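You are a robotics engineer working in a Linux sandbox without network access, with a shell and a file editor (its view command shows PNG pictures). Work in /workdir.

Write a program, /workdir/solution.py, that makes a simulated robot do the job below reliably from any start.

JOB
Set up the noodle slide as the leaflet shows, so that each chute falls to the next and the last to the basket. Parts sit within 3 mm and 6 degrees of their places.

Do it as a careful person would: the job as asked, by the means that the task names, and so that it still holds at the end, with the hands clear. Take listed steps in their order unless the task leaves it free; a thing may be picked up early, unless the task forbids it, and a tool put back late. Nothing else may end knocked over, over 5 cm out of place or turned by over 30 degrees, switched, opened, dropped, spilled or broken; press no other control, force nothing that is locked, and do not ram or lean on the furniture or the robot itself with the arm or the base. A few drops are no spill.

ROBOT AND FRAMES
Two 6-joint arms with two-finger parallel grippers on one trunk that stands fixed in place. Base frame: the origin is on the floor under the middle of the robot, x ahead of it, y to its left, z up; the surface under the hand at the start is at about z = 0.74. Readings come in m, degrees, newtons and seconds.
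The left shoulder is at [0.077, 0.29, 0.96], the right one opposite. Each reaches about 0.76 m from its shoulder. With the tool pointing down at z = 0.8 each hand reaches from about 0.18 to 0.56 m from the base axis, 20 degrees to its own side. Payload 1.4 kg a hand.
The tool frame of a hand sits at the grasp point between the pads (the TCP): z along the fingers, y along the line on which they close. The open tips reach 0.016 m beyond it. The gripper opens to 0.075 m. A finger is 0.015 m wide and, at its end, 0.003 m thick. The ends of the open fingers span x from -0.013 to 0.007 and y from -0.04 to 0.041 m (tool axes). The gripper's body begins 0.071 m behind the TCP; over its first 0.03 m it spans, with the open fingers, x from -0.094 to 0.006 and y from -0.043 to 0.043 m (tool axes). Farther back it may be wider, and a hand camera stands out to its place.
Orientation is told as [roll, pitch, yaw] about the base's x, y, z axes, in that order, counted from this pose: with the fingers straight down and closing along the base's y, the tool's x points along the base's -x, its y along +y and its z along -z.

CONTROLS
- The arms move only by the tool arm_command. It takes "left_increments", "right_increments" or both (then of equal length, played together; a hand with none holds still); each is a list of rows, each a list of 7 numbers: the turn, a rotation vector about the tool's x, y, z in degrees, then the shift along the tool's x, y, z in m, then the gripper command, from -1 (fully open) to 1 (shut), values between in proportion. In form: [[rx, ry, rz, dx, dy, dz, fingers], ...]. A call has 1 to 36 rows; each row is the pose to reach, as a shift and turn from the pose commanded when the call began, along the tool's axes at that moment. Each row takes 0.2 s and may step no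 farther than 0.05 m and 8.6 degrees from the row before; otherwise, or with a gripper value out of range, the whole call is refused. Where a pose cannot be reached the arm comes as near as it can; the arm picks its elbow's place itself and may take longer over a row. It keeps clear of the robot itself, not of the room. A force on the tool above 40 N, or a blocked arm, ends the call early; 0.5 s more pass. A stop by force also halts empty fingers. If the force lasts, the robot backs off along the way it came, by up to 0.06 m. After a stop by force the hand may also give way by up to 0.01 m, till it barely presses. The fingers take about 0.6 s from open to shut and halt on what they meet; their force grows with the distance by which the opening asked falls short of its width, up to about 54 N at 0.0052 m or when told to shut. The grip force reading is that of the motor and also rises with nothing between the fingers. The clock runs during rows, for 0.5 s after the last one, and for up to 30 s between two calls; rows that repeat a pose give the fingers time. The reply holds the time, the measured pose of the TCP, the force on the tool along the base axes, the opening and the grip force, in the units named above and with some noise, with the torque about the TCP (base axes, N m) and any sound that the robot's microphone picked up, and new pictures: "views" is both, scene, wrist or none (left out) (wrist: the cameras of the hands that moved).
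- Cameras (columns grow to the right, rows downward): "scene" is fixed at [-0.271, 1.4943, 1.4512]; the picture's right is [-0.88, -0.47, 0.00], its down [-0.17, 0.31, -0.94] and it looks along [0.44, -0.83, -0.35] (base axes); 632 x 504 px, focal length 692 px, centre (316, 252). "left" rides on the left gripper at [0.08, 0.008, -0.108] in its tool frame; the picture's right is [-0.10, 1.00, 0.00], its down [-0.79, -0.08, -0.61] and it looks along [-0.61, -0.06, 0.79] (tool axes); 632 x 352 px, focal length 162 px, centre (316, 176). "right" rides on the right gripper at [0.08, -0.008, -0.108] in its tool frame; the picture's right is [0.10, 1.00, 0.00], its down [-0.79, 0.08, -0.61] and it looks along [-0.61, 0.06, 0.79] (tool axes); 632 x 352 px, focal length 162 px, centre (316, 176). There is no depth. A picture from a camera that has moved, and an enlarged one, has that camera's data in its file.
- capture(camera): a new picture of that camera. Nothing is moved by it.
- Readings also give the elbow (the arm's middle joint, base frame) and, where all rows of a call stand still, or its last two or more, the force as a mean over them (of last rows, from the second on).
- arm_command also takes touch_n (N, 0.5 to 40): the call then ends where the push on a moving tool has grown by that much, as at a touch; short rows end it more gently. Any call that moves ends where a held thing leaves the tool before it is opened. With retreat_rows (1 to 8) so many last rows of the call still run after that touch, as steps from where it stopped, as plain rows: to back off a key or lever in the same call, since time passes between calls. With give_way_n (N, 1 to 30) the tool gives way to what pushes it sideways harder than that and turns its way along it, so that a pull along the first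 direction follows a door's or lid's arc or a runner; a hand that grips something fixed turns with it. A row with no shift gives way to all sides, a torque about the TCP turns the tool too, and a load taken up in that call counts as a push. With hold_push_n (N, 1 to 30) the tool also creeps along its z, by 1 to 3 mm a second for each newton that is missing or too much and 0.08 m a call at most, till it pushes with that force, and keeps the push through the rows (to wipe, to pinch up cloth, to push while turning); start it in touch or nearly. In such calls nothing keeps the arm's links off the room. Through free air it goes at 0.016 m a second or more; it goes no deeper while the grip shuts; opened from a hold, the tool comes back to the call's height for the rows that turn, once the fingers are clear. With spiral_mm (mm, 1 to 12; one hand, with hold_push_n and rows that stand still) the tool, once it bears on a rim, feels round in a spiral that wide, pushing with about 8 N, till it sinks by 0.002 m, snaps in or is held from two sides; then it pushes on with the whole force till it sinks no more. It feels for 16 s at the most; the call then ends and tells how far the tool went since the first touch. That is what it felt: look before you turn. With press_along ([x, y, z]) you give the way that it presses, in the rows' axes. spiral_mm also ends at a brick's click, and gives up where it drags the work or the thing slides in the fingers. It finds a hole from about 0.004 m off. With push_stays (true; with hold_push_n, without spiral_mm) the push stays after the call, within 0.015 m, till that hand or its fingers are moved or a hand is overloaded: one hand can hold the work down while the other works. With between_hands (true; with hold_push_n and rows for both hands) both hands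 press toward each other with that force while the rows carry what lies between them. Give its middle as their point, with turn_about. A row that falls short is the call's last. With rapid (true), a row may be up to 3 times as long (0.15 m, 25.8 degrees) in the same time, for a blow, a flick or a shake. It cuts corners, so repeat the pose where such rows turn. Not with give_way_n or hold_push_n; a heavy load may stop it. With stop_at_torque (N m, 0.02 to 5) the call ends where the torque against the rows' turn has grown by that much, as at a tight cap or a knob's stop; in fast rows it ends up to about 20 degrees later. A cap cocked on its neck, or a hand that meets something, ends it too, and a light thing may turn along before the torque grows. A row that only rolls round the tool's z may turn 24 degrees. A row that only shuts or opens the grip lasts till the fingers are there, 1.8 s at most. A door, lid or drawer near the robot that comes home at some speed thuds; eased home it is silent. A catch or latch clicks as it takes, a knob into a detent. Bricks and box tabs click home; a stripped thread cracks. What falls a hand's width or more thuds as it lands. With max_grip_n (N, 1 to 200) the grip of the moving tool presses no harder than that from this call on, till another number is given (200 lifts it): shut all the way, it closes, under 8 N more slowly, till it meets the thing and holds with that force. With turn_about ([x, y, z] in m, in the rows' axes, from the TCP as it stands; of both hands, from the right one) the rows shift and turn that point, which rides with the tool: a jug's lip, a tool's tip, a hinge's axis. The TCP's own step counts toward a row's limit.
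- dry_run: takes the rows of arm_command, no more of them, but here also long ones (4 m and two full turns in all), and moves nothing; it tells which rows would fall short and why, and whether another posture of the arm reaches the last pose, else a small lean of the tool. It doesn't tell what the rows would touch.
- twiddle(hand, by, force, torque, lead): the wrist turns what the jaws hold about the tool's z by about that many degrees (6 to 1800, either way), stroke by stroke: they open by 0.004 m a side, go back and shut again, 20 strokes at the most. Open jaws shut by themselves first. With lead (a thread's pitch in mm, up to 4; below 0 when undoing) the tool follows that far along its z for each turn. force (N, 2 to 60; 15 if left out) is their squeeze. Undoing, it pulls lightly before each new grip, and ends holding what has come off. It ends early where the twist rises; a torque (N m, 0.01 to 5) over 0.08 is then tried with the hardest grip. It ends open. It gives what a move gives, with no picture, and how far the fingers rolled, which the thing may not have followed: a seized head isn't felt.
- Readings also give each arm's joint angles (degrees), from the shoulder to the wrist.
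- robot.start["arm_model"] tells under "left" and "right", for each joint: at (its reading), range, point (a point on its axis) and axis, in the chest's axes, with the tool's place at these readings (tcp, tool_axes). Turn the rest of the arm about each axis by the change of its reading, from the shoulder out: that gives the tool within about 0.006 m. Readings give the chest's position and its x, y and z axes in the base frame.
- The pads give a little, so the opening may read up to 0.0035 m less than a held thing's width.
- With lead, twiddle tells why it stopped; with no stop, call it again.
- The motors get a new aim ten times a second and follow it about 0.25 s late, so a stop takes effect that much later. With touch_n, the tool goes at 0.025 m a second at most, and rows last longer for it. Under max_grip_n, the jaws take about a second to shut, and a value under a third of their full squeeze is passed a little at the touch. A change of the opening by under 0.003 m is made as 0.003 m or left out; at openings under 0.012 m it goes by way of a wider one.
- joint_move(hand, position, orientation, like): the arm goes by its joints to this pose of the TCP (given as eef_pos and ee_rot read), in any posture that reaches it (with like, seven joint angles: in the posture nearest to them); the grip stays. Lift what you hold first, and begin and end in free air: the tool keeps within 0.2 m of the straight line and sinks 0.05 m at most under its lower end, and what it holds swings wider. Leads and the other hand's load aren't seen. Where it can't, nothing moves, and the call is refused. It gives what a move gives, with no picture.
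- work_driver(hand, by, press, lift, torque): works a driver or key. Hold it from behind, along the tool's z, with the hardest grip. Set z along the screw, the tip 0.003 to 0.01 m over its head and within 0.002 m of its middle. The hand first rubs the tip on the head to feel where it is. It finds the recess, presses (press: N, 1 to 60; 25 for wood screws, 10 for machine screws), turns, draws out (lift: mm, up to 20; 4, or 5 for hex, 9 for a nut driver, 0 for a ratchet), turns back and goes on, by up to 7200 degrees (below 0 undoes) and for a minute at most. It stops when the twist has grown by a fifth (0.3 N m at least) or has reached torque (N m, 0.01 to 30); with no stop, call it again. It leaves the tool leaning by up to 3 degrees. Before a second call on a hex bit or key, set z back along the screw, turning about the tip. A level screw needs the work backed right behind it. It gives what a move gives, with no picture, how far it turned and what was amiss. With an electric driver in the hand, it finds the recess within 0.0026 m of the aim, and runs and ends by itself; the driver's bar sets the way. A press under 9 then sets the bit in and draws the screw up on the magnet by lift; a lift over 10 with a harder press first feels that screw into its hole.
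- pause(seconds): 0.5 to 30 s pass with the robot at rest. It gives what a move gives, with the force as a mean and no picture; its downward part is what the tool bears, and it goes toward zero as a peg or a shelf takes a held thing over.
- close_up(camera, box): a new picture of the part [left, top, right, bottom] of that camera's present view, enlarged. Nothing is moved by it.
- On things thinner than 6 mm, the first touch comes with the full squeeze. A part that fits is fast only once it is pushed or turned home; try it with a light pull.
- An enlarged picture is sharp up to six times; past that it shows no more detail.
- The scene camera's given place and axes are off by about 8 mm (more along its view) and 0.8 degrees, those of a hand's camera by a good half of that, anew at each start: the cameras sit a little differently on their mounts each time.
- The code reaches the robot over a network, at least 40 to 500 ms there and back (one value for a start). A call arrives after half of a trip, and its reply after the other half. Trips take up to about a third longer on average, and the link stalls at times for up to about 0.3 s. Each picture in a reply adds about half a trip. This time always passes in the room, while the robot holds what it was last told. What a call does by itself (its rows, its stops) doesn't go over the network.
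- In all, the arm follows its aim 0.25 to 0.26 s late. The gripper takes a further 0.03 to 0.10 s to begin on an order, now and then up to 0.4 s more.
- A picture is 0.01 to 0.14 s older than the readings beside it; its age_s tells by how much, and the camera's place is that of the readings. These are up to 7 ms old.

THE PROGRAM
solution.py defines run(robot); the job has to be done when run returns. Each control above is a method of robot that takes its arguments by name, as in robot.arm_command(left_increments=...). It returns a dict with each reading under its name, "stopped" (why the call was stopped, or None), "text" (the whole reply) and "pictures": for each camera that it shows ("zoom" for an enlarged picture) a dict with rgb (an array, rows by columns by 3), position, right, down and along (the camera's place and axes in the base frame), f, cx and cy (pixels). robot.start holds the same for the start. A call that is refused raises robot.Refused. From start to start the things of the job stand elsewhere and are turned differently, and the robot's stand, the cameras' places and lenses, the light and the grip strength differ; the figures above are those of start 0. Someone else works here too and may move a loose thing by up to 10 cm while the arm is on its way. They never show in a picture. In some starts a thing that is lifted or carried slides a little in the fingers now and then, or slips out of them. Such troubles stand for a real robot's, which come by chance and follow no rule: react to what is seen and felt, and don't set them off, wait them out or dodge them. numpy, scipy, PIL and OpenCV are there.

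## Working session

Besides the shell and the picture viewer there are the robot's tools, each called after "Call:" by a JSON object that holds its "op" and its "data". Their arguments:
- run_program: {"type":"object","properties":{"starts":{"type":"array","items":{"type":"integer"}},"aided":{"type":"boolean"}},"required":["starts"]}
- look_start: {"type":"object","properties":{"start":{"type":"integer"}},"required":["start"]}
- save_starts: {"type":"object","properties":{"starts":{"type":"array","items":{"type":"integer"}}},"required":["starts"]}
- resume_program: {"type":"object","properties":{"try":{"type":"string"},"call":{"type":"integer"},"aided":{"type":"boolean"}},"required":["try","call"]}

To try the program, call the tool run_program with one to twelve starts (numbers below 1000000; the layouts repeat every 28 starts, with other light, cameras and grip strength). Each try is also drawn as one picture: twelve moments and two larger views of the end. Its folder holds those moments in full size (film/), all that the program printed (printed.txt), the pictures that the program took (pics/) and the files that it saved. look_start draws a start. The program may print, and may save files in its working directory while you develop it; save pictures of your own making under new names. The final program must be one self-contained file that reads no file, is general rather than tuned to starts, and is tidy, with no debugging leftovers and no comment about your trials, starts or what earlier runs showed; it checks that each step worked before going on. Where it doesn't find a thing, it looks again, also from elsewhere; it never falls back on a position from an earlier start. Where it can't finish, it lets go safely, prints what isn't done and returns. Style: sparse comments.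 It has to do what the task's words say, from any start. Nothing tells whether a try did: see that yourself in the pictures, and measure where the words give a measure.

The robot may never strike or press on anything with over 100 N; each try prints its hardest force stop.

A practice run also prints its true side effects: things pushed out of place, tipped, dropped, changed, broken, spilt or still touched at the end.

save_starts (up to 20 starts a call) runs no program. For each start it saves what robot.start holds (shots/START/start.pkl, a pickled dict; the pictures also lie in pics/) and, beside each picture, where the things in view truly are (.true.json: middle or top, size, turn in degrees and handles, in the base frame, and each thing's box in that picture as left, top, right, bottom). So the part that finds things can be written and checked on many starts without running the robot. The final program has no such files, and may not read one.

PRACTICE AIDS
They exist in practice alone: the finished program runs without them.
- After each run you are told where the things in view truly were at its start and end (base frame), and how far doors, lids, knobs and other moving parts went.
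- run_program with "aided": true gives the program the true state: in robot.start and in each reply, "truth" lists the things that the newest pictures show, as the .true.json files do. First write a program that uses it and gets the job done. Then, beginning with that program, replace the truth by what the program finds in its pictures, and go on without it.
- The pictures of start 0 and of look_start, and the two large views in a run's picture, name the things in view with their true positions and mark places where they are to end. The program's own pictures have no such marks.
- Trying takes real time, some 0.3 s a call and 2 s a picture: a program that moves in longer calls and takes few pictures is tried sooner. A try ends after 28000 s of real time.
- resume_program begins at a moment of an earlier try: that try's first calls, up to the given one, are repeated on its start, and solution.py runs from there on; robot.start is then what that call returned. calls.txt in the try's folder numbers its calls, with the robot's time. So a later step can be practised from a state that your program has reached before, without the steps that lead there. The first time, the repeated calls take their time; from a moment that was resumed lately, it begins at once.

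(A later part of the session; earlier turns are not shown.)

View /workdir/runs/002_start0/pics/001_zoom.png

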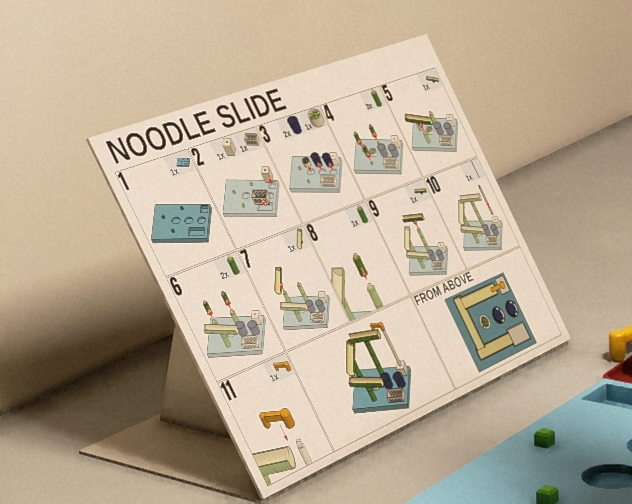

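View /workdir/runs/002_start0/pics/004_zoom.png

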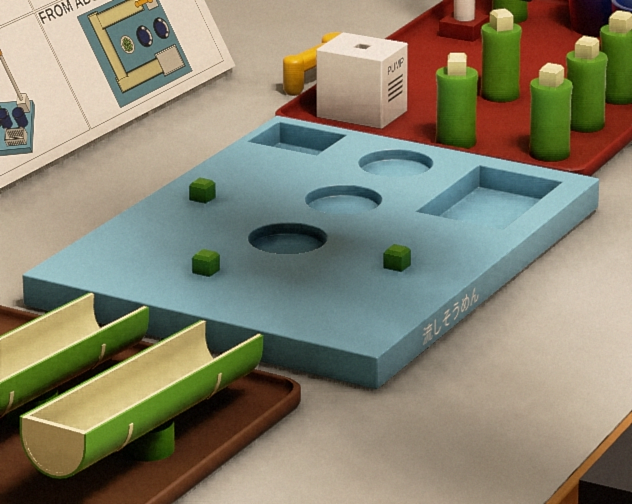

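View /workdir/runs/002_start0/pics/005_zoom.png

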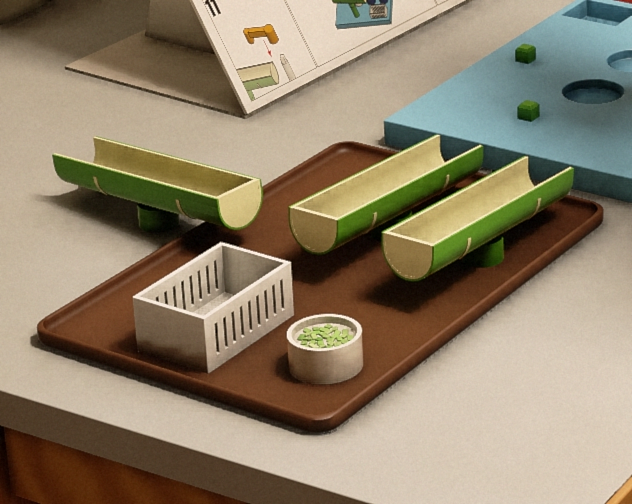

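View /workdir/runs/002_start0/pics/006_zoom.png

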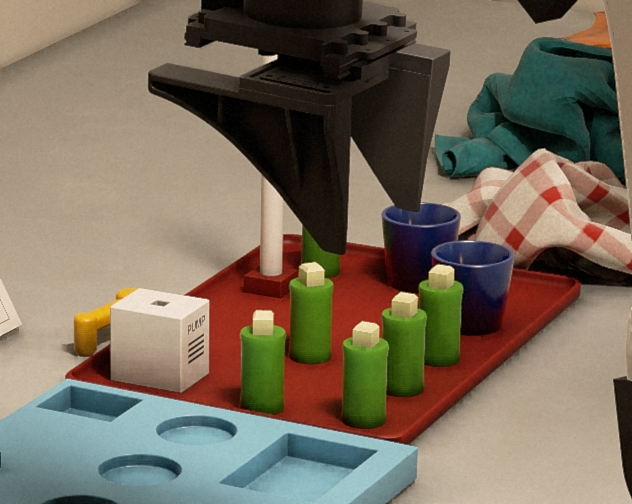

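View /workdir/runs/002_start0/film.png

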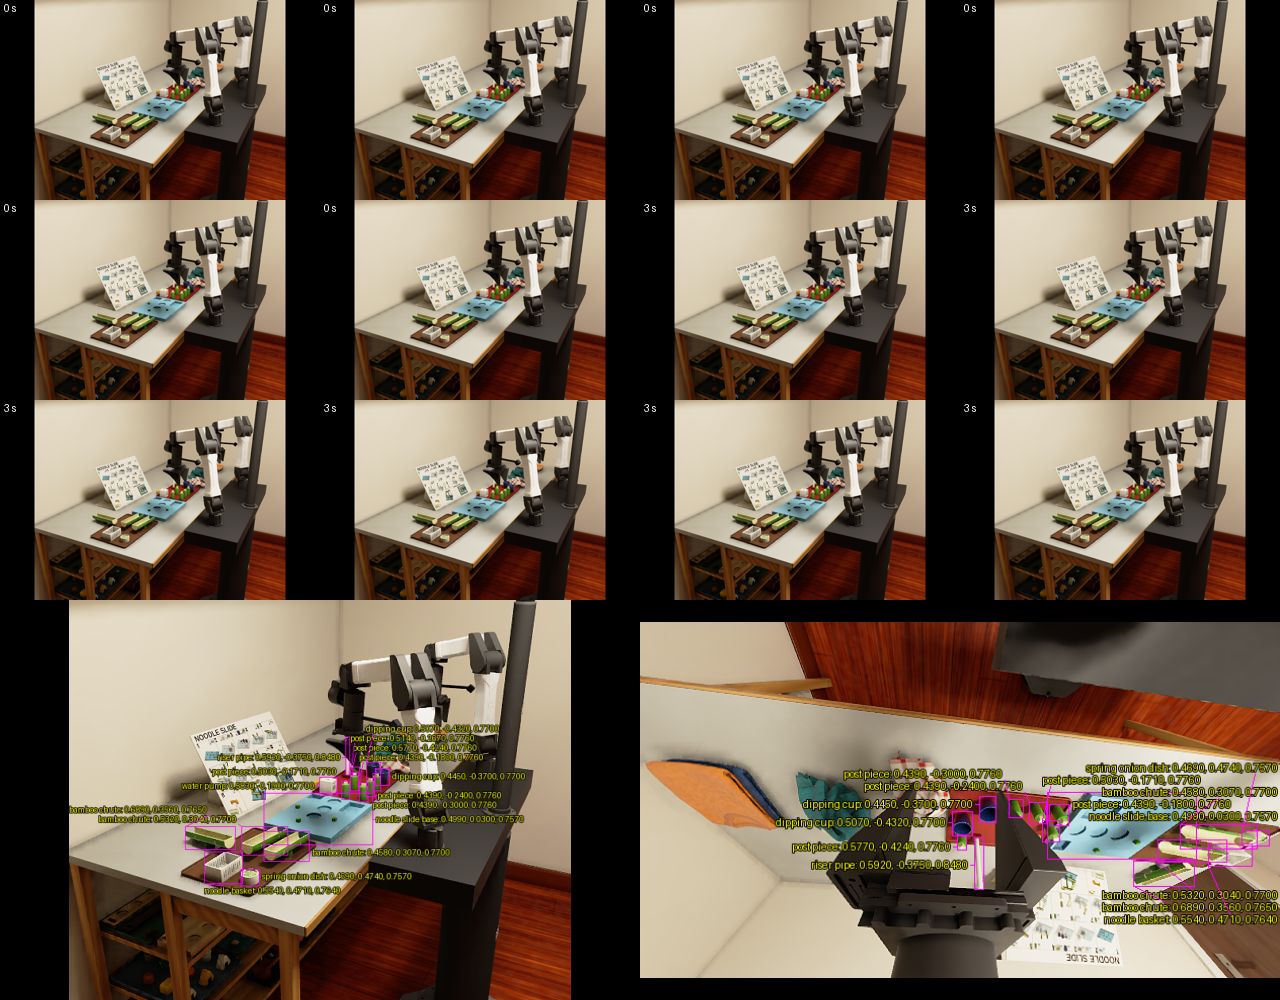

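```bash
cd /workdir; mkdir -p tmp; cat > tmp/mont.py <<'EOF'
import pickle, numpy as np, json
from PIL import Image, ImageDraw
import matplotlib
EOF
python3 -c "import matplotlib; print(matplotlib.__version__)"; python3 -c "import numba" ; which gcc g++ cc; python3 - <<'EOF'
import pickle, numpy as np, json
from PIL import Image, ImageDraw
for grp in range(2):
    M=Image.new('RGB',(632*3,504*3))
    for i,s in enumerate(range(grp*7,grp*7+7)):
        st=pickle.load(open(f'shots/{s}/start.pkl','rb'))
        im=Image.fromarray(st['pictures']['scene']['rgb'])
        ImageDraw.Draw(im).text((5,5),str(s),fill=(255,0,0))
        M.paste(im,((i%3)*632,(i//3)*504))
    M.save(f'tmp/m{grp}.png')
for s in range(14):
    st=pickle.load(open(f'shots/{s}/start.pkl','rb'))
    print('---',s, st['left_eef_pos'], st['right_eef_pos'], st['chest position'], st['chest axes'][0], st['pictures']['scene']['position'], st['pictures']['scene']['f'], st['pictures']['left']['f'], st['pictures']['right']['f'])
    things={}
    for c in ['scene','left','right']:
        for t in json.load(open(f'shots/{s}/pics/000_{c}.true.json'))['things']:
            things[(t['name'],tuple(t['centre']))]=t
    for k,t in sorted(things.items()):
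        print('  ',t['name'],t['centre'],t['size'],t['yaw'],t['tilt'], {a:b for a,b in t.items() if a not in ('name','centre','size','yaw','tilt','box','foot_top_z')})
EOF
```

```text
--- 0 [0.3116, 0.1246, 0.9886] [0.2576, -0.4646, 0.9887] [-0.0, -0.0, 0.96] [1.0, 0.0004, 0.0] [-0.271   1.4943  1.4512] 692.4 162.1 162.1
   bamboo chute [0.458, 0.307, 0.77] [0.172, 0.04, 0.051] -92.0 0 {}
   bamboo chute [0.532, 0.304, 0.77] [0.172, 0.04, 0.051] -92.0 0 {}
   bamboo chute [0.689, 0.356, 0.765] [0.172, 0.04, 0.051] -10.0 0 {}
   dipping cup [0.445, -0.37, 0.77] [0.054, 0.054, 0.05] -90.0 0 {}
   dipping cup [0.507, -0.432, 0.77] [0.054, 0.054, 0.05] -90.0 0 {}
   noodle basket [0.554, 0.471, 0.764] [0.085, 0.056, 0.038] -92.0 0 {}
   noodle slide base [0.499, 0.03, 0.757] [0.3, 0.236, 0.034] -91.0 0 {}
   post piece [0.439, -0.3, 0.776] [0.027, 0.027, 0.062] -90.0 0 {}
   post piece [0.439, -0.24, 0.776] [0.027, 0.027, 0.062] -90.0 0 {}
   post piece [0.439, -0.18, 0.776] [0.027, 0.027, 0.062] -90.0 0 {}
   post piece [0.503, -0.171, 0.776] [0.027, 0.027, 0.062] 114.0 0 {}
   post piece [0.514, -0.267, 0.776] [0.027, 0.027, 0.062] -131.0 0 {}
   post piece [0.577, -0.424, 0.776] [0.027, 0.027, 0.062] -47.0 0 {}
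   riser pipe [0.592, -0.375, 0.848] [0.015, 0.015, 0.205] -90.0 0 {}
   spring onion dish [0.469, 0.474, 0.757] [0.045, 0.045, 0.024] -92.0 0 {}
   water pump [0.583, -0.19, 0.77] [0.04, 0.05, 0.05] -90.0 0 {}
--- 1 [0.3179, 0.235, 0.9887] [0.2783, -0.4292, 0.9873] [0.0, -0.0001, 0.96] [1.0, 0.0004, 0.0] [0.0295 0.968  1.1149] 651.1 162.1 162.1
   bamboo chute [0.457, 0.403, 0.77] [0.172, 0.04, 0.051] -91.0 0 {}
   bamboo chute [0.531, 0.402, 0.77] [0.172, 0.04, 0.051] -91.0 0 {}
   bamboo chute [0.605, 0.401, 0.77] [0.172, 0.04, 0.051] -91.0 0 {}
   dipping cup [0.445, -0.27, 0.77] [0.054, 0.054, 0.05] -90.0 0 {}
   dipping cup [0.507, -0.332, 0.77] [0.054, 0.054, 0.05] -90.0 0 {}
   noodle basket [0.548, 0.57, 0.764] [0.085, 0.056, 0.038] -91.0 0 {}
   noodle slide base [0.484, 0.135, 0.757] [0.3, 0.236, 0.034] 169.0 0 {}
   post piece [0.439, -0.2, 0.776] [0.027, 0.027, 0.062] -90.0 0 {}
   post piece [0.439, -0.14, 0.776] [0.027, 0.027, 0.062] -90.0 0 {}
   post piece [0.439, -0.08, 0.776] [0.027, 0.027, 0.062] -90.0 0 {}
   post piece [0.493, -0.067, 0.776] [0.027, 0.027, 0.062] -65.0 0 {}
   post piece [0.515, -0.238, 0.776] [0.027, 0.027, 0.062] -122.0 0 {}
   post piece [0.584, -0.351, 0.776] [0.027, 0.027, 0.062] -109.0 0 {}
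   riser pipe [0.592, -0.275, 0.848] [0.015, 0.015, 0.205] -90.0 0 {}
   spring onion dish [0.463, 0.571, 0.757] [0.045, 0.045, 0.024] -91.0 0 {}
   water pump [0.583, -0.09, 0.77] [0.04, 0.05, 0.05] -90.0 0 {}
--- 2 [0.2657, 0.0663, 1.0104] [0.2385, -0.485, 0.988] [-0.0001, -0.0001, 0.9598] [1.0, 0.0004, 0.0] [0.0027 1.1275 1.375 ] 692.4 162.1 162.1
   bamboo chute [0.443, 0.256, 0.77] [0.172, 0.04, 0.051] -90.0 0 {}
   bamboo chute [0.517, 0.256, 0.77] [0.172, 0.04, 0.051] -90.0 0 {}
   bamboo chute [0.591, 0.256, 0.77] [0.172, 0.04, 0.051] -90.0 0 {}
   dipping cup [0.445, -0.42, 0.77] [0.054, 0.054, 0.05] -90.0 0 {}
   dipping cup [0.507, -0.482, 0.77] [0.054, 0.054, 0.05] -90.0 0 {}
   noodle basket [0.532, 0.423, 0.764] [0.085, 0.056, 0.038] -90.0 0 {}
   noodle slide base [0.494, 0.001, 0.757] [0.3, 0.236, 0.034] -172.0 0 {}
   post piece [0.439, -0.35, 0.776] [0.027, 0.027, 0.062] -90.0 0 {}
   post piece [0.439, -0.29, 0.776] [0.027, 0.027, 0.062] -90.0 0 {}
   post piece [0.439, -0.23, 0.776] [0.027, 0.027, 0.062] -90.0 0 {}
   post piece [0.503, -0.35, 0.776] [0.027, 0.027, 0.062] -90.0 0 {}
   post piece [0.508, -0.405, 0.776] [0.027, 0.027, 0.062] -175.0 0 {}
   post piece [0.614, -0.353, 0.776] [0.027, 0.027, 0.062] -91.0 0 {}
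   riser pipe [0.592, -0.425, 0.848] [0.015, 0.015, 0.205] -90.0 0 {}
   spring onion dish [0.447, 0.423, 0.757] [0.045, 0.045, 0.024] -90.0 0 {}
   water pump [0.554, -0.243, 0.77] [0.04, 0.05, 0.05] 93.0 0 {}
--- 3 [0.3144, 0.115, 0.9889] [0.2403, -0.486, 0.9888] [0.0, 0.0, 0.96] [1.0, 0.0, 0.0] [-0.232   1.484   1.3608] 692.4 162.1 162.1
   bamboo chute [0.469, 0.251, 0.77] [0.172, 0.04, 0.051] -89.0 0 {}
   bamboo chute [0.543, 0.253, 0.77] [0.172, 0.04, 0.051] -89.0 0 {}
   bamboo chute [0.616, 0.255, 0.77] [0.172, 0.04, 0.051] -89.0 0 {}
   dipping cup [0.445, -0.42, 0.77] [0.054, 0.054, 0.05] -90.0 0 {}
   dipping cup [0.522, -0.47, 0.77] [0.054, 0.054, 0.05] -178.0 0 {}
   noodle basket [0.553, 0.42, 0.764] [0.085, 0.056, 0.038] -89.0 0 {}
   noodle slide base [0.515, -0.022, 0.757] [0.3, 0.236, 0.034] -87.0 0 {}
   post piece [0.439, -0.35, 0.776] [0.027, 0.027, 0.062] -90.0 0 {}
   post piece [0.439, -0.29, 0.776] [0.027, 0.027, 0.062] -90.0 0 {}
   post piece [0.439, -0.23, 0.776] [0.027, 0.027, 0.062] -90.0 0 {}
   post piece [0.494, -0.275, 0.776] [0.027, 0.027, 0.062] -19.0 0 {}
   post piece [0.515, -0.228, 0.776] [0.027, 0.027, 0.062] 83.0 0 {}
   post piece [0.523, -0.408, 0.776] [0.027, 0.027, 0.062] -141.0 0 {}
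   riser pipe [0.592, -0.425, 0.848] [0.015, 0.015, 0.205] -90.0 0 {}
   spring onion dish [0.468, 0.418, 0.757] [0.045, 0.045, 0.024] -89.0 0 {}
   water pump [0.583, -0.24, 0.77] [0.04, 0.05, 0.05] -90.0 0 {}
--- 4 [0.2991, 0.1515, 0.9887] [0.2662, -0.4534, 1.0216] [0.0, 0.0001, 0.96] [1.0, 0.0, 0.0] [-0.0872  1.1568  1.2934] 692.4 162.1 162.1
   bamboo chute [0.443, 0.306, 0.77] [0.172, 0.04, 0.051] -90.0 0 {}
   bamboo chute [0.517, 0.306, 0.77] [0.172, 0.04, 0.051] -90.0 0 {}
   bamboo chute [0.649, 0.41, 0.765] [0.172, 0.04, 0.051] -45.0 0 {}
   dipping cup [0.445, -0.37, 0.77] [0.054, 0.054, 0.05] -90.0 0 {}
   dipping cup [0.533, -0.365, 0.77] [0.054, 0.054, 0.05] 169.0 0 {}
   noodle basket [0.532, 0.473, 0.764] [0.085, 0.056, 0.038] -90.0 0 {}
   noodle slide base [0.5, 0.029, 0.757] [0.3, 0.236, 0.034] -94.0 0 {}
   post piece [0.439, -0.3, 0.776] [0.027, 0.027, 0.062] -90.0 0 {}
   post piece [0.439, -0.24, 0.776] [0.027, 0.027, 0.062] -90.0 0 {}
   post piece [0.439, -0.18, 0.776] [0.027, 0.027, 0.062] -90.0 0 {}
   post piece [0.495, -0.278, 0.776] [0.027, 0.027, 0.062] 93.0 0 {}
   post piece [0.528, -0.175, 0.776] [0.027, 0.027, 0.062] -114.0 0 {}
   post piece [0.648, -0.336, 0.771] [0.027, 0.027, 0.062] 5.0 0 {}
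   riser pipe [0.592, -0.375, 0.848] [0.015, 0.015, 0.205] -90.0 0 {}
   spring onion dish [0.447, 0.473, 0.757] [0.045, 0.045, 0.024] -90.0 0 {}
   water pump [0.559, -0.256, 0.77] [0.04, 0.05, 0.05] 78.0 0 {}
--- 5 [0.3023, 0.1442, 0.9888] [0.2675, -0.4558, 0.988] [0.0001, -0.0001, 0.9599] [1.0, 0.0004, 0.0] [ 0.3893 -0.8875  1.2622] 593.1 162.1 162.1
   bamboo chute [0.443, 0.306, 0.77] [0.172, 0.04, 0.051] -90.0 0 {}
   bamboo chute [0.517, 0.306, 0.77] [0.172, 0.04, 0.051] -90.0 0 {}
   bamboo chute [0.596, 0.378, 0.77] [0.172, 0.04, 0.051] 92.0 0 {}
   dipping cup [0.445, -0.37, 0.77] [0.054, 0.054, 0.05] -90.0 0 {}
   dipping cup [0.507, -0.432, 0.77] [0.054, 0.054, 0.05] -90.0 0 {}
   noodle basket [0.532, 0.473, 0.764] [0.085, 0.056, 0.038] -90.0 0 {}
   noodle slide base [0.494, 0.039, 0.757] [0.3, 0.236, 0.034] -90.0 0 {}
   post piece [0.439, -0.3, 0.776] [0.027, 0.027, 0.062] -90.0 0 {}
   post piece [0.439, -0.24, 0.776] [0.027, 0.027, 0.062] -90.0 0 {}
   post piece [0.439, -0.18, 0.776] [0.027, 0.027, 0.062] -90.0 0 {}
   post piece [0.493, -0.246, 0.776] [0.027, 0.027, 0.062] -169.0 0 {}
   post piece [0.503, -0.3, 0.776] [0.027, 0.027, 0.062] -90.0 0 {}
   post piece [0.529, -0.19, 0.776] [0.027, 0.027, 0.062] -177.0 0 {}
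   riser pipe [0.592, -0.375, 0.848] [0.015, 0.015, 0.205] -90.0 0 {}
   spring onion dish [0.447, 0.473, 0.757] [0.045, 0.045, 0.024] -90.0 0 {}
   water pump [0.594, -0.208, 0.77] [0.04, 0.05, 0.05] -76.0 0 {}
--- 6 [0.273, 0.0311, 0.9886] [0.3533, -0.2405, 0.9888] [-0.0002, -0.0002, 0.96] [1.0, 0.0, 0.0] [-0.3825 -0.9914  1.3847] 692.4 162.1 162.1
   bamboo chute [0.39, 0.203, 0.77] [0.172, 0.04, 0.051] -88.0 0 {}
   bamboo chute [0.464, 0.205, 0.77] [0.172, 0.04, 0.051] -88.0 0 {}
   bamboo chute [0.649, 0.291, 0.766] [0.172, 0.04, 0.051] -159.0 2 {}
   dipping cup [0.395, -0.47, 0.77] [0.054, 0.054, 0.05] -90.0 0 {}
   dipping cup [0.457, -0.532, 0.77] [0.054, 0.054, 0.05] -90.0 0 {}
   noodle basket [0.474, 0.373, 0.764] [0.085, 0.056, 0.038] -88.0 0 {}
   noodle slide base [0.491, -0.07, 0.757] [0.3, 0.236, 0.034] -91.0 0 {}
   post piece [0.389, -0.4, 0.776] [0.027, 0.027, 0.062] -90.0 0 {}
   post piece [0.389, -0.34, 0.776] [0.027, 0.027, 0.062] -90.0 0 {}
   post piece [0.389, -0.28, 0.776] [0.027, 0.027, 0.062] -90.0 0 {}
   post piece [0.455, -0.448, 0.776] [0.027, 0.027, 0.062] -77.0 0 {}
   post piece [0.466, -0.34, 0.776] [0.027, 0.027, 0.062] 26.0 0 {}
   post piece [0.537, -0.399, 0.776] [0.027, 0.027, 0.062] 115.0 0 {}
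   riser pipe [0.542, -0.475, 0.848] [0.015, 0.015, 0.205] -90.0 0 {}
   spring onion dish [0.389, 0.37, 0.757] [0.045, 0.045, 0.024] -88.0 0 {}
   water pump [0.548, -0.331, 0.77] [0.04, 0.05, 0.05] -155.0 0 {}
--- 7 [0.266, 0.0701, 0.9885] [0.233, -0.4926, 0.9884] [-0.0001, -0.0001, 0.9599] [1.0, 0.0, 0.0] [0.0196 0.7597 1.1002] 675.6 162.1 162.1
   bamboo chute [0.393, 0.206, 0.77] [0.172, 0.04, 0.051] -90.0 0 {}
   bamboo chute [0.467, 0.206, 0.77] [0.172, 0.04, 0.051] -90.0 0 {}
   bamboo chute [0.651, 0.288, 0.765] [0.172, 0.04, 0.051] 72.0 0 {}
   dipping cup [0.384, -0.462, 0.77] [0.054, 0.054, 0.05] -92.0 0 {}
   dipping cup [0.475, -0.522, 0.77] [0.054, 0.054, 0.05] -20.0 0 {}
   noodle basket [0.482, 0.373, 0.764] [0.085, 0.056, 0.038] -90.0 0 {}
   noodle slide base [0.433, -0.079, 0.757] [0.3, 0.236, 0.034] 176.0 0 {}
   post piece [0.38, -0.392, 0.776] [0.027, 0.027, 0.062] -92.0 0 {}
   post piece [0.382, -0.332, 0.776] [0.027, 0.027, 0.062] -92.0 0 {}
   post piece [0.384, -0.272, 0.776] [0.027, 0.027, 0.062] -92.0 0 {}
   post piece [0.446, -0.334, 0.776] [0.027, 0.027, 0.062] -92.0 0 {}
   post piece [0.476, -0.454, 0.776] [0.027, 0.027, 0.062] 16.0 0 {}
   post piece [0.597, -0.262, 0.771] [0.027, 0.027, 0.062] 77.0 0 {}
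   riser pipe [0.531, -0.472, 0.848] [0.015, 0.015, 0.205] -92.0 0 {}
   spring onion dish [0.397, 0.373, 0.757] [0.045, 0.045, 0.024] -90.0 0 {}
   water pump [0.528, -0.287, 0.77] [0.04, 0.05, 0.05] -92.0 0 {}
--- 8 [0.3037, 0.1397, 0.9891] [0.2796, -0.4349, 1.027] [0.0002, 0.0001, 0.96] [1.0, 0.0, 0.0] [-0.0404 -0.7426  1.1834] 692.4 162.1 162.1
   bamboo chute [0.446, 0.356, 0.77] [0.172, 0.04, 0.051] -93.0 0 {}
   bamboo chute [0.52, 0.352, 0.77] [0.172, 0.04, 0.051] -93.0 0 {}
   bamboo chute [0.619, 0.439, 0.77] [0.172, 0.04, 0.051] -82.0 0 {}
   dipping cup [0.445, -0.32, 0.77] [0.054, 0.054, 0.05] -90.0 0 {}
   dipping cup [0.515, -0.335, 0.77] [0.054, 0.054, 0.05] 92.0 0 {}
   noodle basket [0.545, 0.518, 0.764] [0.085, 0.056, 0.038] -93.0 0 {}
   noodle slide base [0.51, 0.074, 0.757] [0.3, 0.236, 0.034] -91.0 0 {}
   post piece [0.439, -0.25, 0.776] [0.027, 0.027, 0.062] -90.0 0 {}
   post piece [0.439, -0.19, 0.776] [0.027, 0.027, 0.062] -90.0 0 {}
   post piece [0.439, -0.13, 0.776] [0.027, 0.027, 0.062] -90.0 0 {}
   post piece [0.496, -0.237, 0.776] [0.027, 0.027, 0.062] -46.0 0 {}
   post piece [0.503, -0.19, 0.776] [0.027, 0.027, 0.062] -90.0 0 {}
   post piece [0.503, -0.13, 0.776] [0.027, 0.027, 0.062] -90.0 0 {}
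   riser pipe [0.592, -0.325, 0.848] [0.015, 0.015, 0.205] -90.0 0 {}
   spring onion dish [0.46, 0.523, 0.757] [0.045, 0.045, 0.024] -93.0 0 {}
   water pump [0.563, -0.135, 0.77] [0.04, 0.05, 0.05] 147.0 0 {}
--- 9 [0.336, 0.2108, 0.9889] [0.2754, -0.4359, 0.9877] [-0.0, 0.0001, 0.96] [1.0, 0.0004, 0.0] [-0.1588  0.79    1.1277] 552.4 162.1 162.1
   bamboo chute [0.443, 0.356, 0.77] [0.172, 0.04, 0.051] -90.0 0 {}
   bamboo chute [0.517, 0.356, 0.77] [0.172, 0.04, 0.051] -90.0 0 {}
   bamboo chute [0.613, 0.375, 0.77] [0.172, 0.04, 0.051] 103.0 0 {}
   dipping cup [0.445, -0.32, 0.77] [0.054, 0.054, 0.05] -90.0 0 {}
   dipping cup [0.519, -0.324, 0.77] [0.054, 0.054, 0.05] 71.0 0 {}
   noodle basket [0.532, 0.523, 0.764] [0.085, 0.056, 0.038] -90.0 0 {}
   noodle slide base [0.512, 0.074, 0.757] [0.3, 0.236, 0.034] -91.0 0 {}
   post piece [0.439, -0.25, 0.776] [0.027, 0.027, 0.062] -90.0 0 {}
   post piece [0.439, -0.19, 0.776] [0.027, 0.027, 0.062] -90.0 0 {}
   post piece [0.439, -0.13, 0.776] [0.027, 0.027, 0.062] -90.0 0 {}
   post piece [0.493, -0.115, 0.776] [0.027, 0.027, 0.062] 153.0 0 {}
   post piece [0.503, -0.25, 0.776] [0.027, 0.027, 0.062] -90.0 0 {}
   post piece [0.503, -0.19, 0.776] [0.027, 0.027, 0.062] -90.0 0 {}
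   riser pipe [0.592, -0.325, 0.848] [0.015, 0.015, 0.205] -90.0 0 {}
   spring onion dish [0.447, 0.523, 0.757] [0.045, 0.045, 0.024] -90.0 0 {}
   water pump [0.583, -0.14, 0.77] [0.04, 0.05, 0.05] -90.0 0 {}
--- 10 [0.2932, 0.1633, 0.9886] [0.2636, -0.4572, 0.9882] [0.0, 0.0001, 0.96] [1.0, 0.0004, 0.0] [0.0268 0.8574 1.1493] 678.2 162.1 162.1
   bamboo chute [0.43, 0.303, 0.77] [0.172, 0.04, 0.051] -94.0 0 {}
   bamboo chute [0.504, 0.299, 0.77] [0.172, 0.04, 0.051] -94.0 0 {}
   bamboo chute [0.655, 0.344, 0.766] [0.172, 0.04, 0.051] -143.0 1 {}
   dipping cup [0.445, -0.37, 0.77] [0.054, 0.054, 0.05] -90.0 0 {}
   dipping cup [0.507, -0.432, 0.77] [0.054, 0.054, 0.05] -90.0 0 {}
   noodle basket [0.529, 0.465, 0.764] [0.085, 0.056, 0.038] -94.0 0 {}
   noodle slide base [0.528, 0.023, 0.757] [0.3, 0.236, 0.034] -90.0 0 {}
   post piece [0.439, -0.3, 0.776] [0.027, 0.027, 0.062] -90.0 0 {}
   post piece [0.439, -0.24, 0.776] [0.027, 0.027, 0.062] -90.0 0 {}
   post piece [0.439, -0.18, 0.776] [0.027, 0.027, 0.062] -90.0 0 {}
   post piece [0.52, -0.227, 0.776] [0.027, 0.027, 0.062] -145.0 0 {}
   post piece [0.544, -0.282, 0.776] [0.027, 0.027, 0.062] -157.0 0 {}
   post piece [0.648, -0.193, 0.771] [0.027, 0.027, 0.062] 11.0 0 {}
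   riser pipe [0.592, -0.375, 0.848] [0.015, 0.015, 0.205] -90.0 0 {}
   spring onion dish [0.444, 0.47, 0.757] [0.045, 0.045, 0.024] -94.0 0 {}
   water pump [0.583, -0.19, 0.77] [0.04, 0.05, 0.05] -90.0 0 {}
--- 11 [0.2649, 0.4592, 0.9869] [0.2585, -0.4678, 0.987] [-0.0, 0.0001, 0.96] [1.0, 0.0004, 0.0] [0.4107 0.9709 1.1123] 644.7 162.1 162.1
   bamboo chute [0.443, 0.306, 0.77] [0.172, 0.04, 0.051] -90.0 0 {}
   bamboo chute [0.517, 0.306, 0.77] [0.172, 0.04, 0.051] -90.0 0 {}
   bamboo chute [0.591, 0.306, 0.77] [0.172, 0.04, 0.051] -90.0 0 {}
   dipping cup [0.443, -0.371, 0.77] [0.054, 0.054, 0.05] -90.0 0 {}
   dipping cup [0.506, -0.432, 0.77] [0.054, 0.054, 0.05] -90.0 0 {}
   noodle basket [0.532, 0.473, 0.764] [0.085, 0.056, 0.038] -90.0 0 {}
   noodle slide base [0.498, 0.027, 0.757] [0.3, 0.236, 0.034] -90.0 0 {}
   post piece [0.436, -0.241, 0.776] [0.027, 0.027, 0.062] -90.0 0 {}
   post piece [0.436, -0.181, 0.776] [0.027, 0.027, 0.062] -90.0 0 {}
   post piece [0.437, -0.301, 0.776] [0.027, 0.027, 0.062] -90.0 0 {}
   post piece [0.511, -0.264, 0.776] [0.027, 0.027, 0.062] 127.0 0 {}
   post piece [0.514, -0.336, 0.776] [0.027, 0.027, 0.062] -56.0 0 {}
   post piece [0.584, -0.301, 0.776] [0.027, 0.027, 0.062] -64.0 0 {}
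   riser pipe [0.59, -0.375, 0.848] [0.015, 0.015, 0.205] -90.0 0 {}
   spring onion dish [0.447, 0.473, 0.757] [0.045, 0.045, 0.024] -90.0 0 {}
   water pump [0.58, -0.19, 0.77] [0.04, 0.05, 0.05] -90.0 0 {}
--- 12 [0.2721, 0.4388, 1.0095] [0.244, -0.4796, 0.9885] [0.0001, -0.0001, 0.9599] [1.0, 0.0004, 0.0] [-0.1964 -1.1326  1.118 ] 692.4 162.1 162.1
   bamboo chute [0.443, 0.256, 0.77] [0.172, 0.04, 0.051] -90.0 0 {}
   bamboo chute [0.517, 0.256, 0.77] [0.172, 0.04, 0.051] -90.0 0 {}
   bamboo chute [0.591, 0.256, 0.77] [0.172, 0.04, 0.051] -90.0 0 {}
   dipping cup [0.446, -0.418, 0.77] [0.054, 0.054, 0.05] -90.0 0 {}
   dipping cup [0.507, -0.481, 0.77] [0.054, 0.054, 0.05] -90.0 0 {}
   noodle basket [0.532, 0.423, 0.764] [0.085, 0.056, 0.038] -90.0 0 {}
   noodle slide base [0.524, -0.023, 0.757] [0.3, 0.236, 0.034] -90.0 0 {}
   post piece [0.44, -0.348, 0.776] [0.027, 0.027, 0.062] -90.0 0 {}
   post piece [0.44, -0.288, 0.776] [0.027, 0.027, 0.062] -90.0 0 {}
   post piece [0.44, -0.228, 0.776] [0.027, 0.027, 0.062] -90.0 0 {}
   post piece [0.53, -0.275, 0.776] [0.027, 0.027, 0.062] -170.0 0 {}
   post piece [0.549, -0.369, 0.776] [0.027, 0.027, 0.062] 38.0 0 {}
   post piece [0.614, -0.33, 0.776] [0.027, 0.027, 0.062] -10.0 0 {}
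   riser pipe [0.593, -0.424, 0.848] [0.015, 0.015, 0.205] -90.0 0 {}
   spring onion dish [0.447, 0.423, 0.757] [0.045, 0.045, 0.024] -90.0 0 {}
   water pump [0.607, -0.239, 0.77] [0.04, 0.05, 0.05] -180.0 0 {}
--- 13 [0.2596, 0.0841, 0.9892] [0.236, -0.4856, 0.9886] [0.0002, -0.0001, 0.9601] [1.0, 0.0004, 0.0] [ 0.2645 -0.969   1.143 ] 683.8 162.1 162.1
   bamboo chute [0.443, 0.256, 0.77] [0.172, 0.04, 0.051] -90.0 0 {}
   bamboo chute [0.517, 0.256, 0.77] [0.172, 0.04, 0.051] -90.0 0 {}
   bamboo chute [0.684, 0.348, 0.758] [0.172, 0.04, 0.051] -58.0 80 {}
   dipping cup [0.445, -0.42, 0.77] [0.054, 0.054, 0.05] -90.0 0 {}
   dipping cup [0.507, -0.482, 0.77] [0.054, 0.054, 0.05] -90.0 0 {}
   noodle basket [0.532, 0.423, 0.764] [0.085, 0.056, 0.038] -90.0 0 {}
   noodle slide base [0.505, -0.014, 0.757] [0.3, 0.236, 0.034] -90.0 0 {}
   post piece [0.439, -0.35, 0.776] [0.027, 0.027, 0.062] -90.0 0 {}
   post piece [0.439, -0.29, 0.776] [0.027, 0.027, 0.062] -90.0 0 {}
   post piece [0.439, -0.23, 0.776] [0.027, 0.027, 0.062] -90.0 0 {}
   post piece [0.491, -0.36, 0.776] [0.027, 0.027, 0.062] 37.0 0 {}
   post piece [0.542, -0.384, 0.776] [0.027, 0.027, 0.062] 142.0 0 {}
   post piece [0.582, -0.487, 0.776] [0.027, 0.027, 0.062] -49.0 0 {}
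   riser pipe [0.592, -0.425, 0.848] [0.015, 0.015, 0.205] -90.0 0 {}
   spring onion dish [0.447, 0.423, 0.757] [0.045, 0.045, 0.024] -90.0 0 {}
   water pump [0.523, -0.232, 0.77] [0.04, 0.05, 0.05] 13.0 0 {}Traceback (most recent call last):
  File "<string>", line 1, in <module>
    import matplotlib; print(matplotlib.__version__)
    ^^^^^^^^^^^^^^^^^
ModuleNotFoundError: No module named 'matplotlib'
Traceback (most recent call last):
  File "<string>", line 1, in <module>
    import numba
ModuleNotFoundError: No module named 'numba'
which: no gcc in (/usr/local/sbin:/usr/local/bin:/usr/sbin:/usr/bin:/sbin:/bin)
which: no g++ in (/usr/local/sbin:/usr/local/bin:/usr/sbin:/usr/bin:/sbin:/bin)
which: no cc in (/usr/local/sbin:/usr/local/bin:/usr/sbin:/usr/bin:/sbin:/bin)
```

View /workdir/tmp/m0.png

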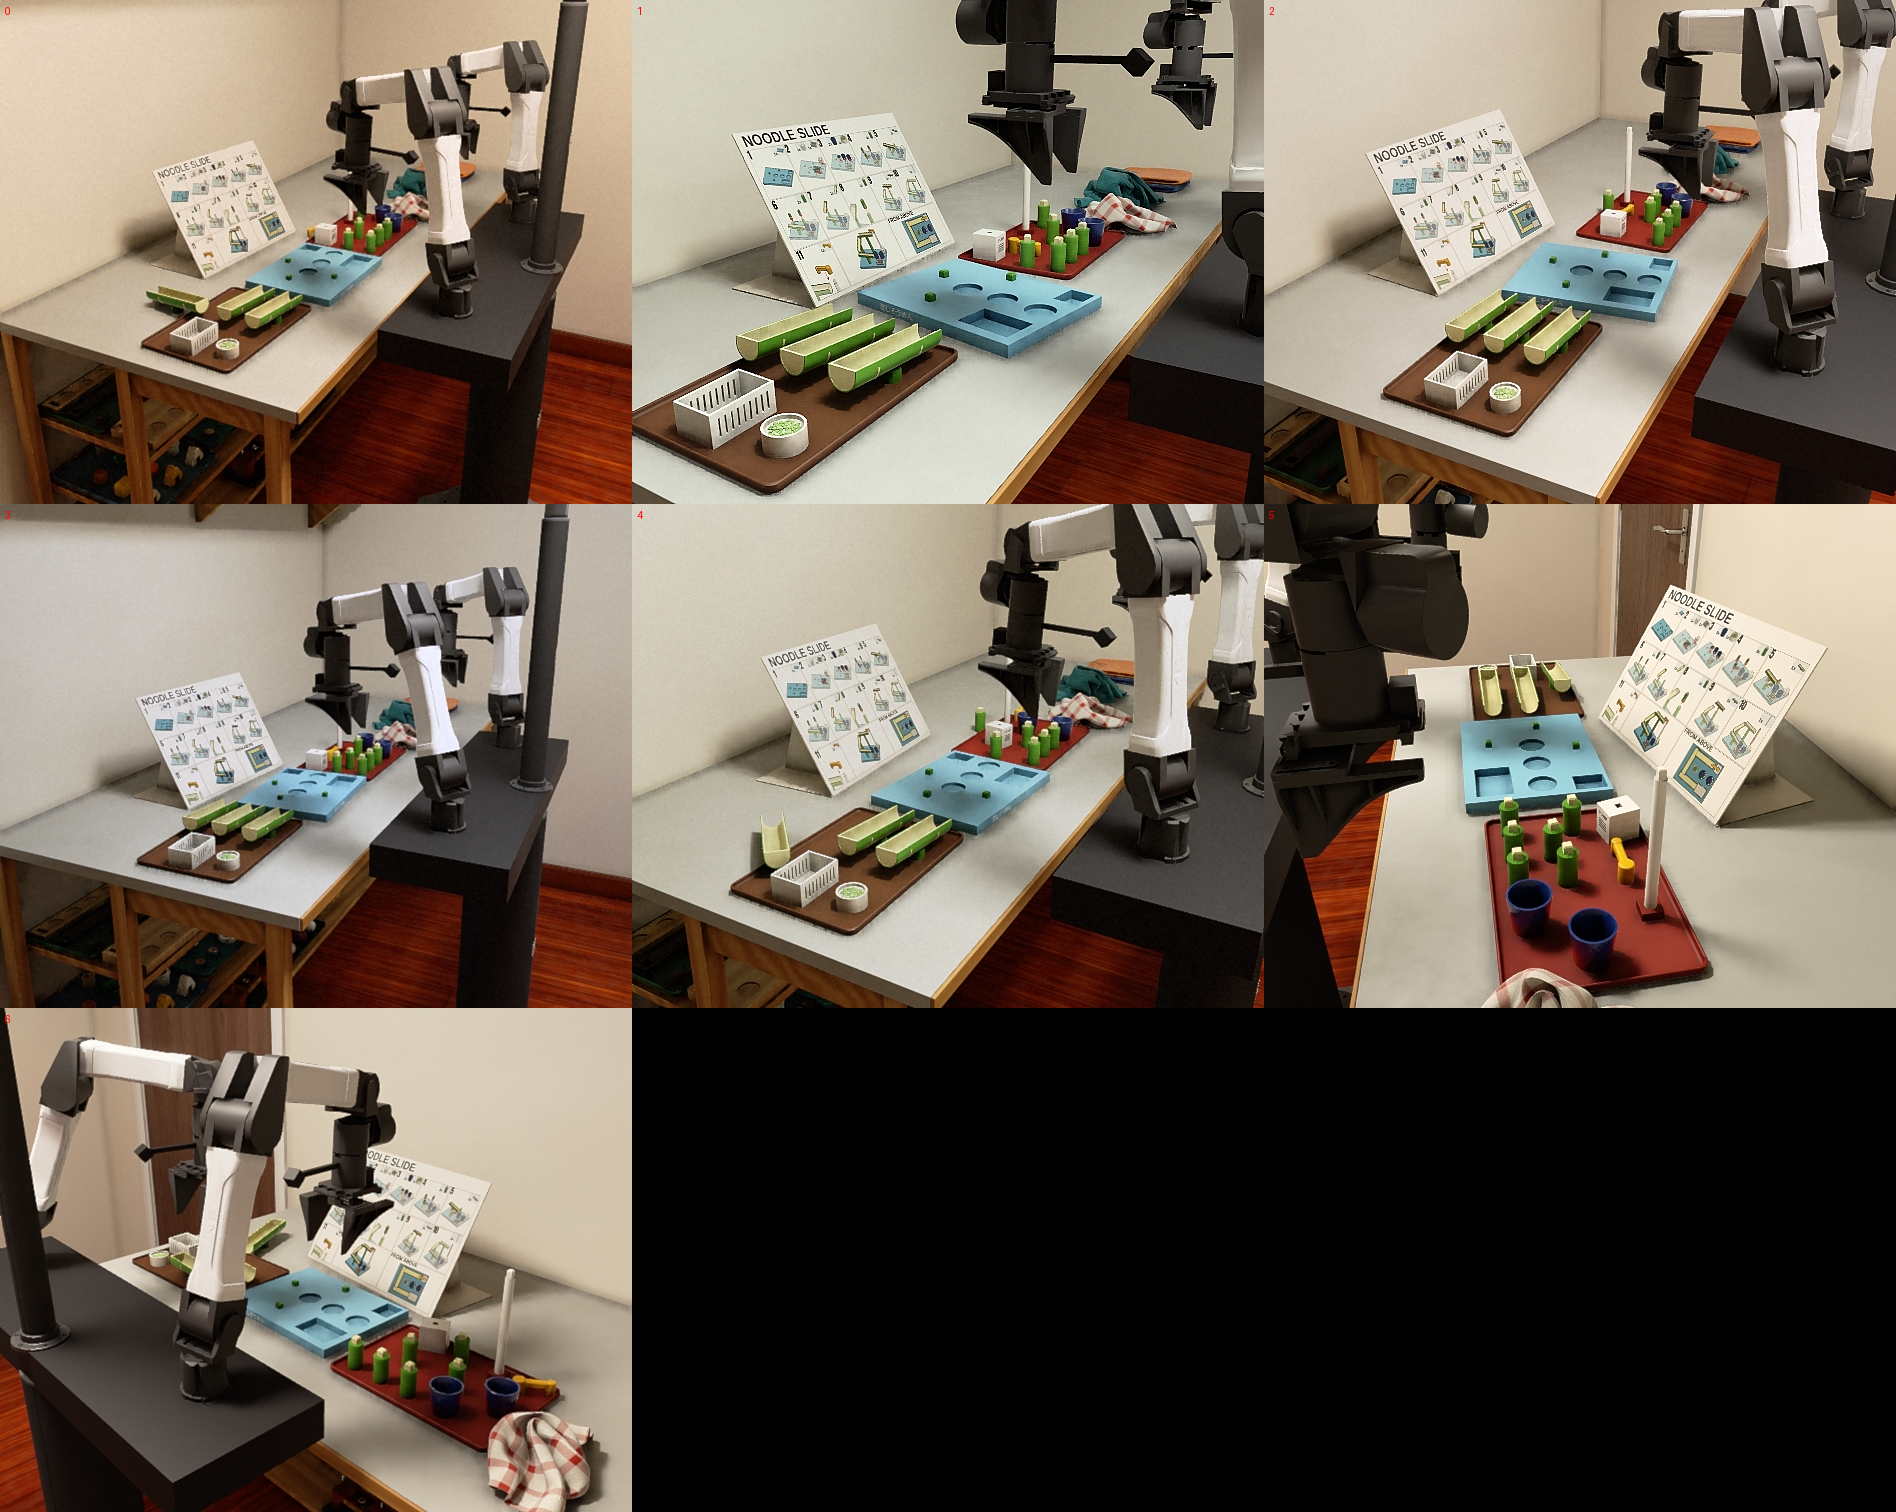

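View /workdir/tmp/m1.png

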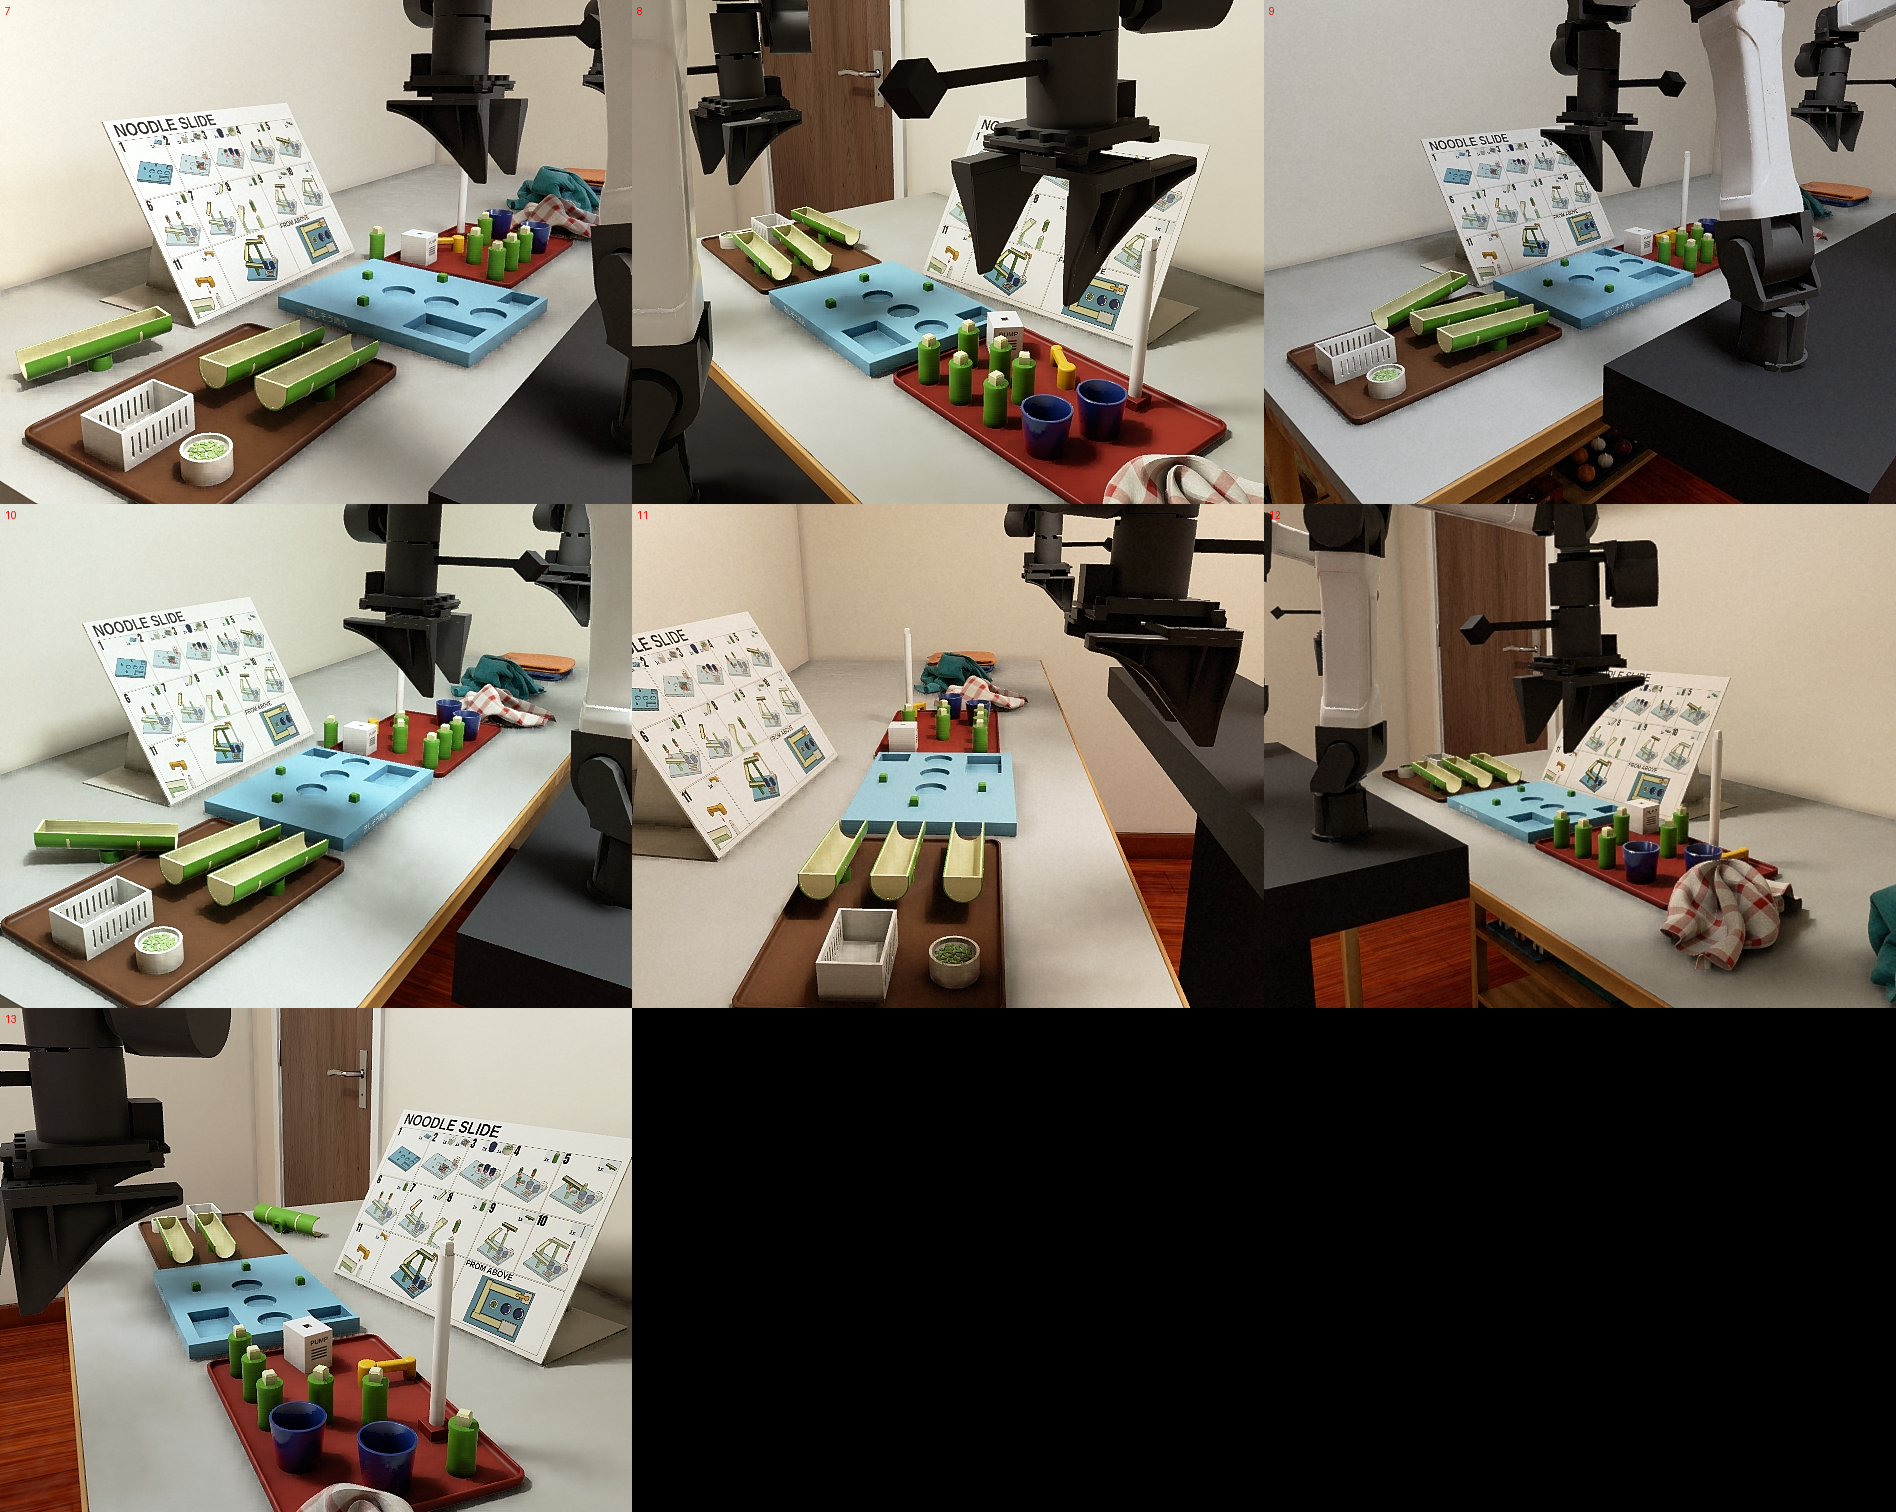

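```bash
cd /workdir; cat > solution.py <<'EOF'
import numpy as np, json
from PIL import Image
def run(robot):
    for y in (110,175,240):
        for x in (110,190,270):
            r=robot.close_up(camera='scene', box=[x+(y-110)//4,y,x+105+(y-110)//4,y+84])
    r=robot.close_up(camera='scene', box=[10,290,180,400])
    r=robot.close_up(camera='scene', box=[360,190,465,274])
    r=robot.close_up(camera='scene', box=[440,190,545,274])
    r=robot.close_up(camera='scene', box=[60,370,250,500])
    r=robot.close_up(camera='scene', box=[270,250,410,360])
    r=robot.close_up(camera='scene', box=[400,270,550,380])
EOF
```

```text
(no output)
```

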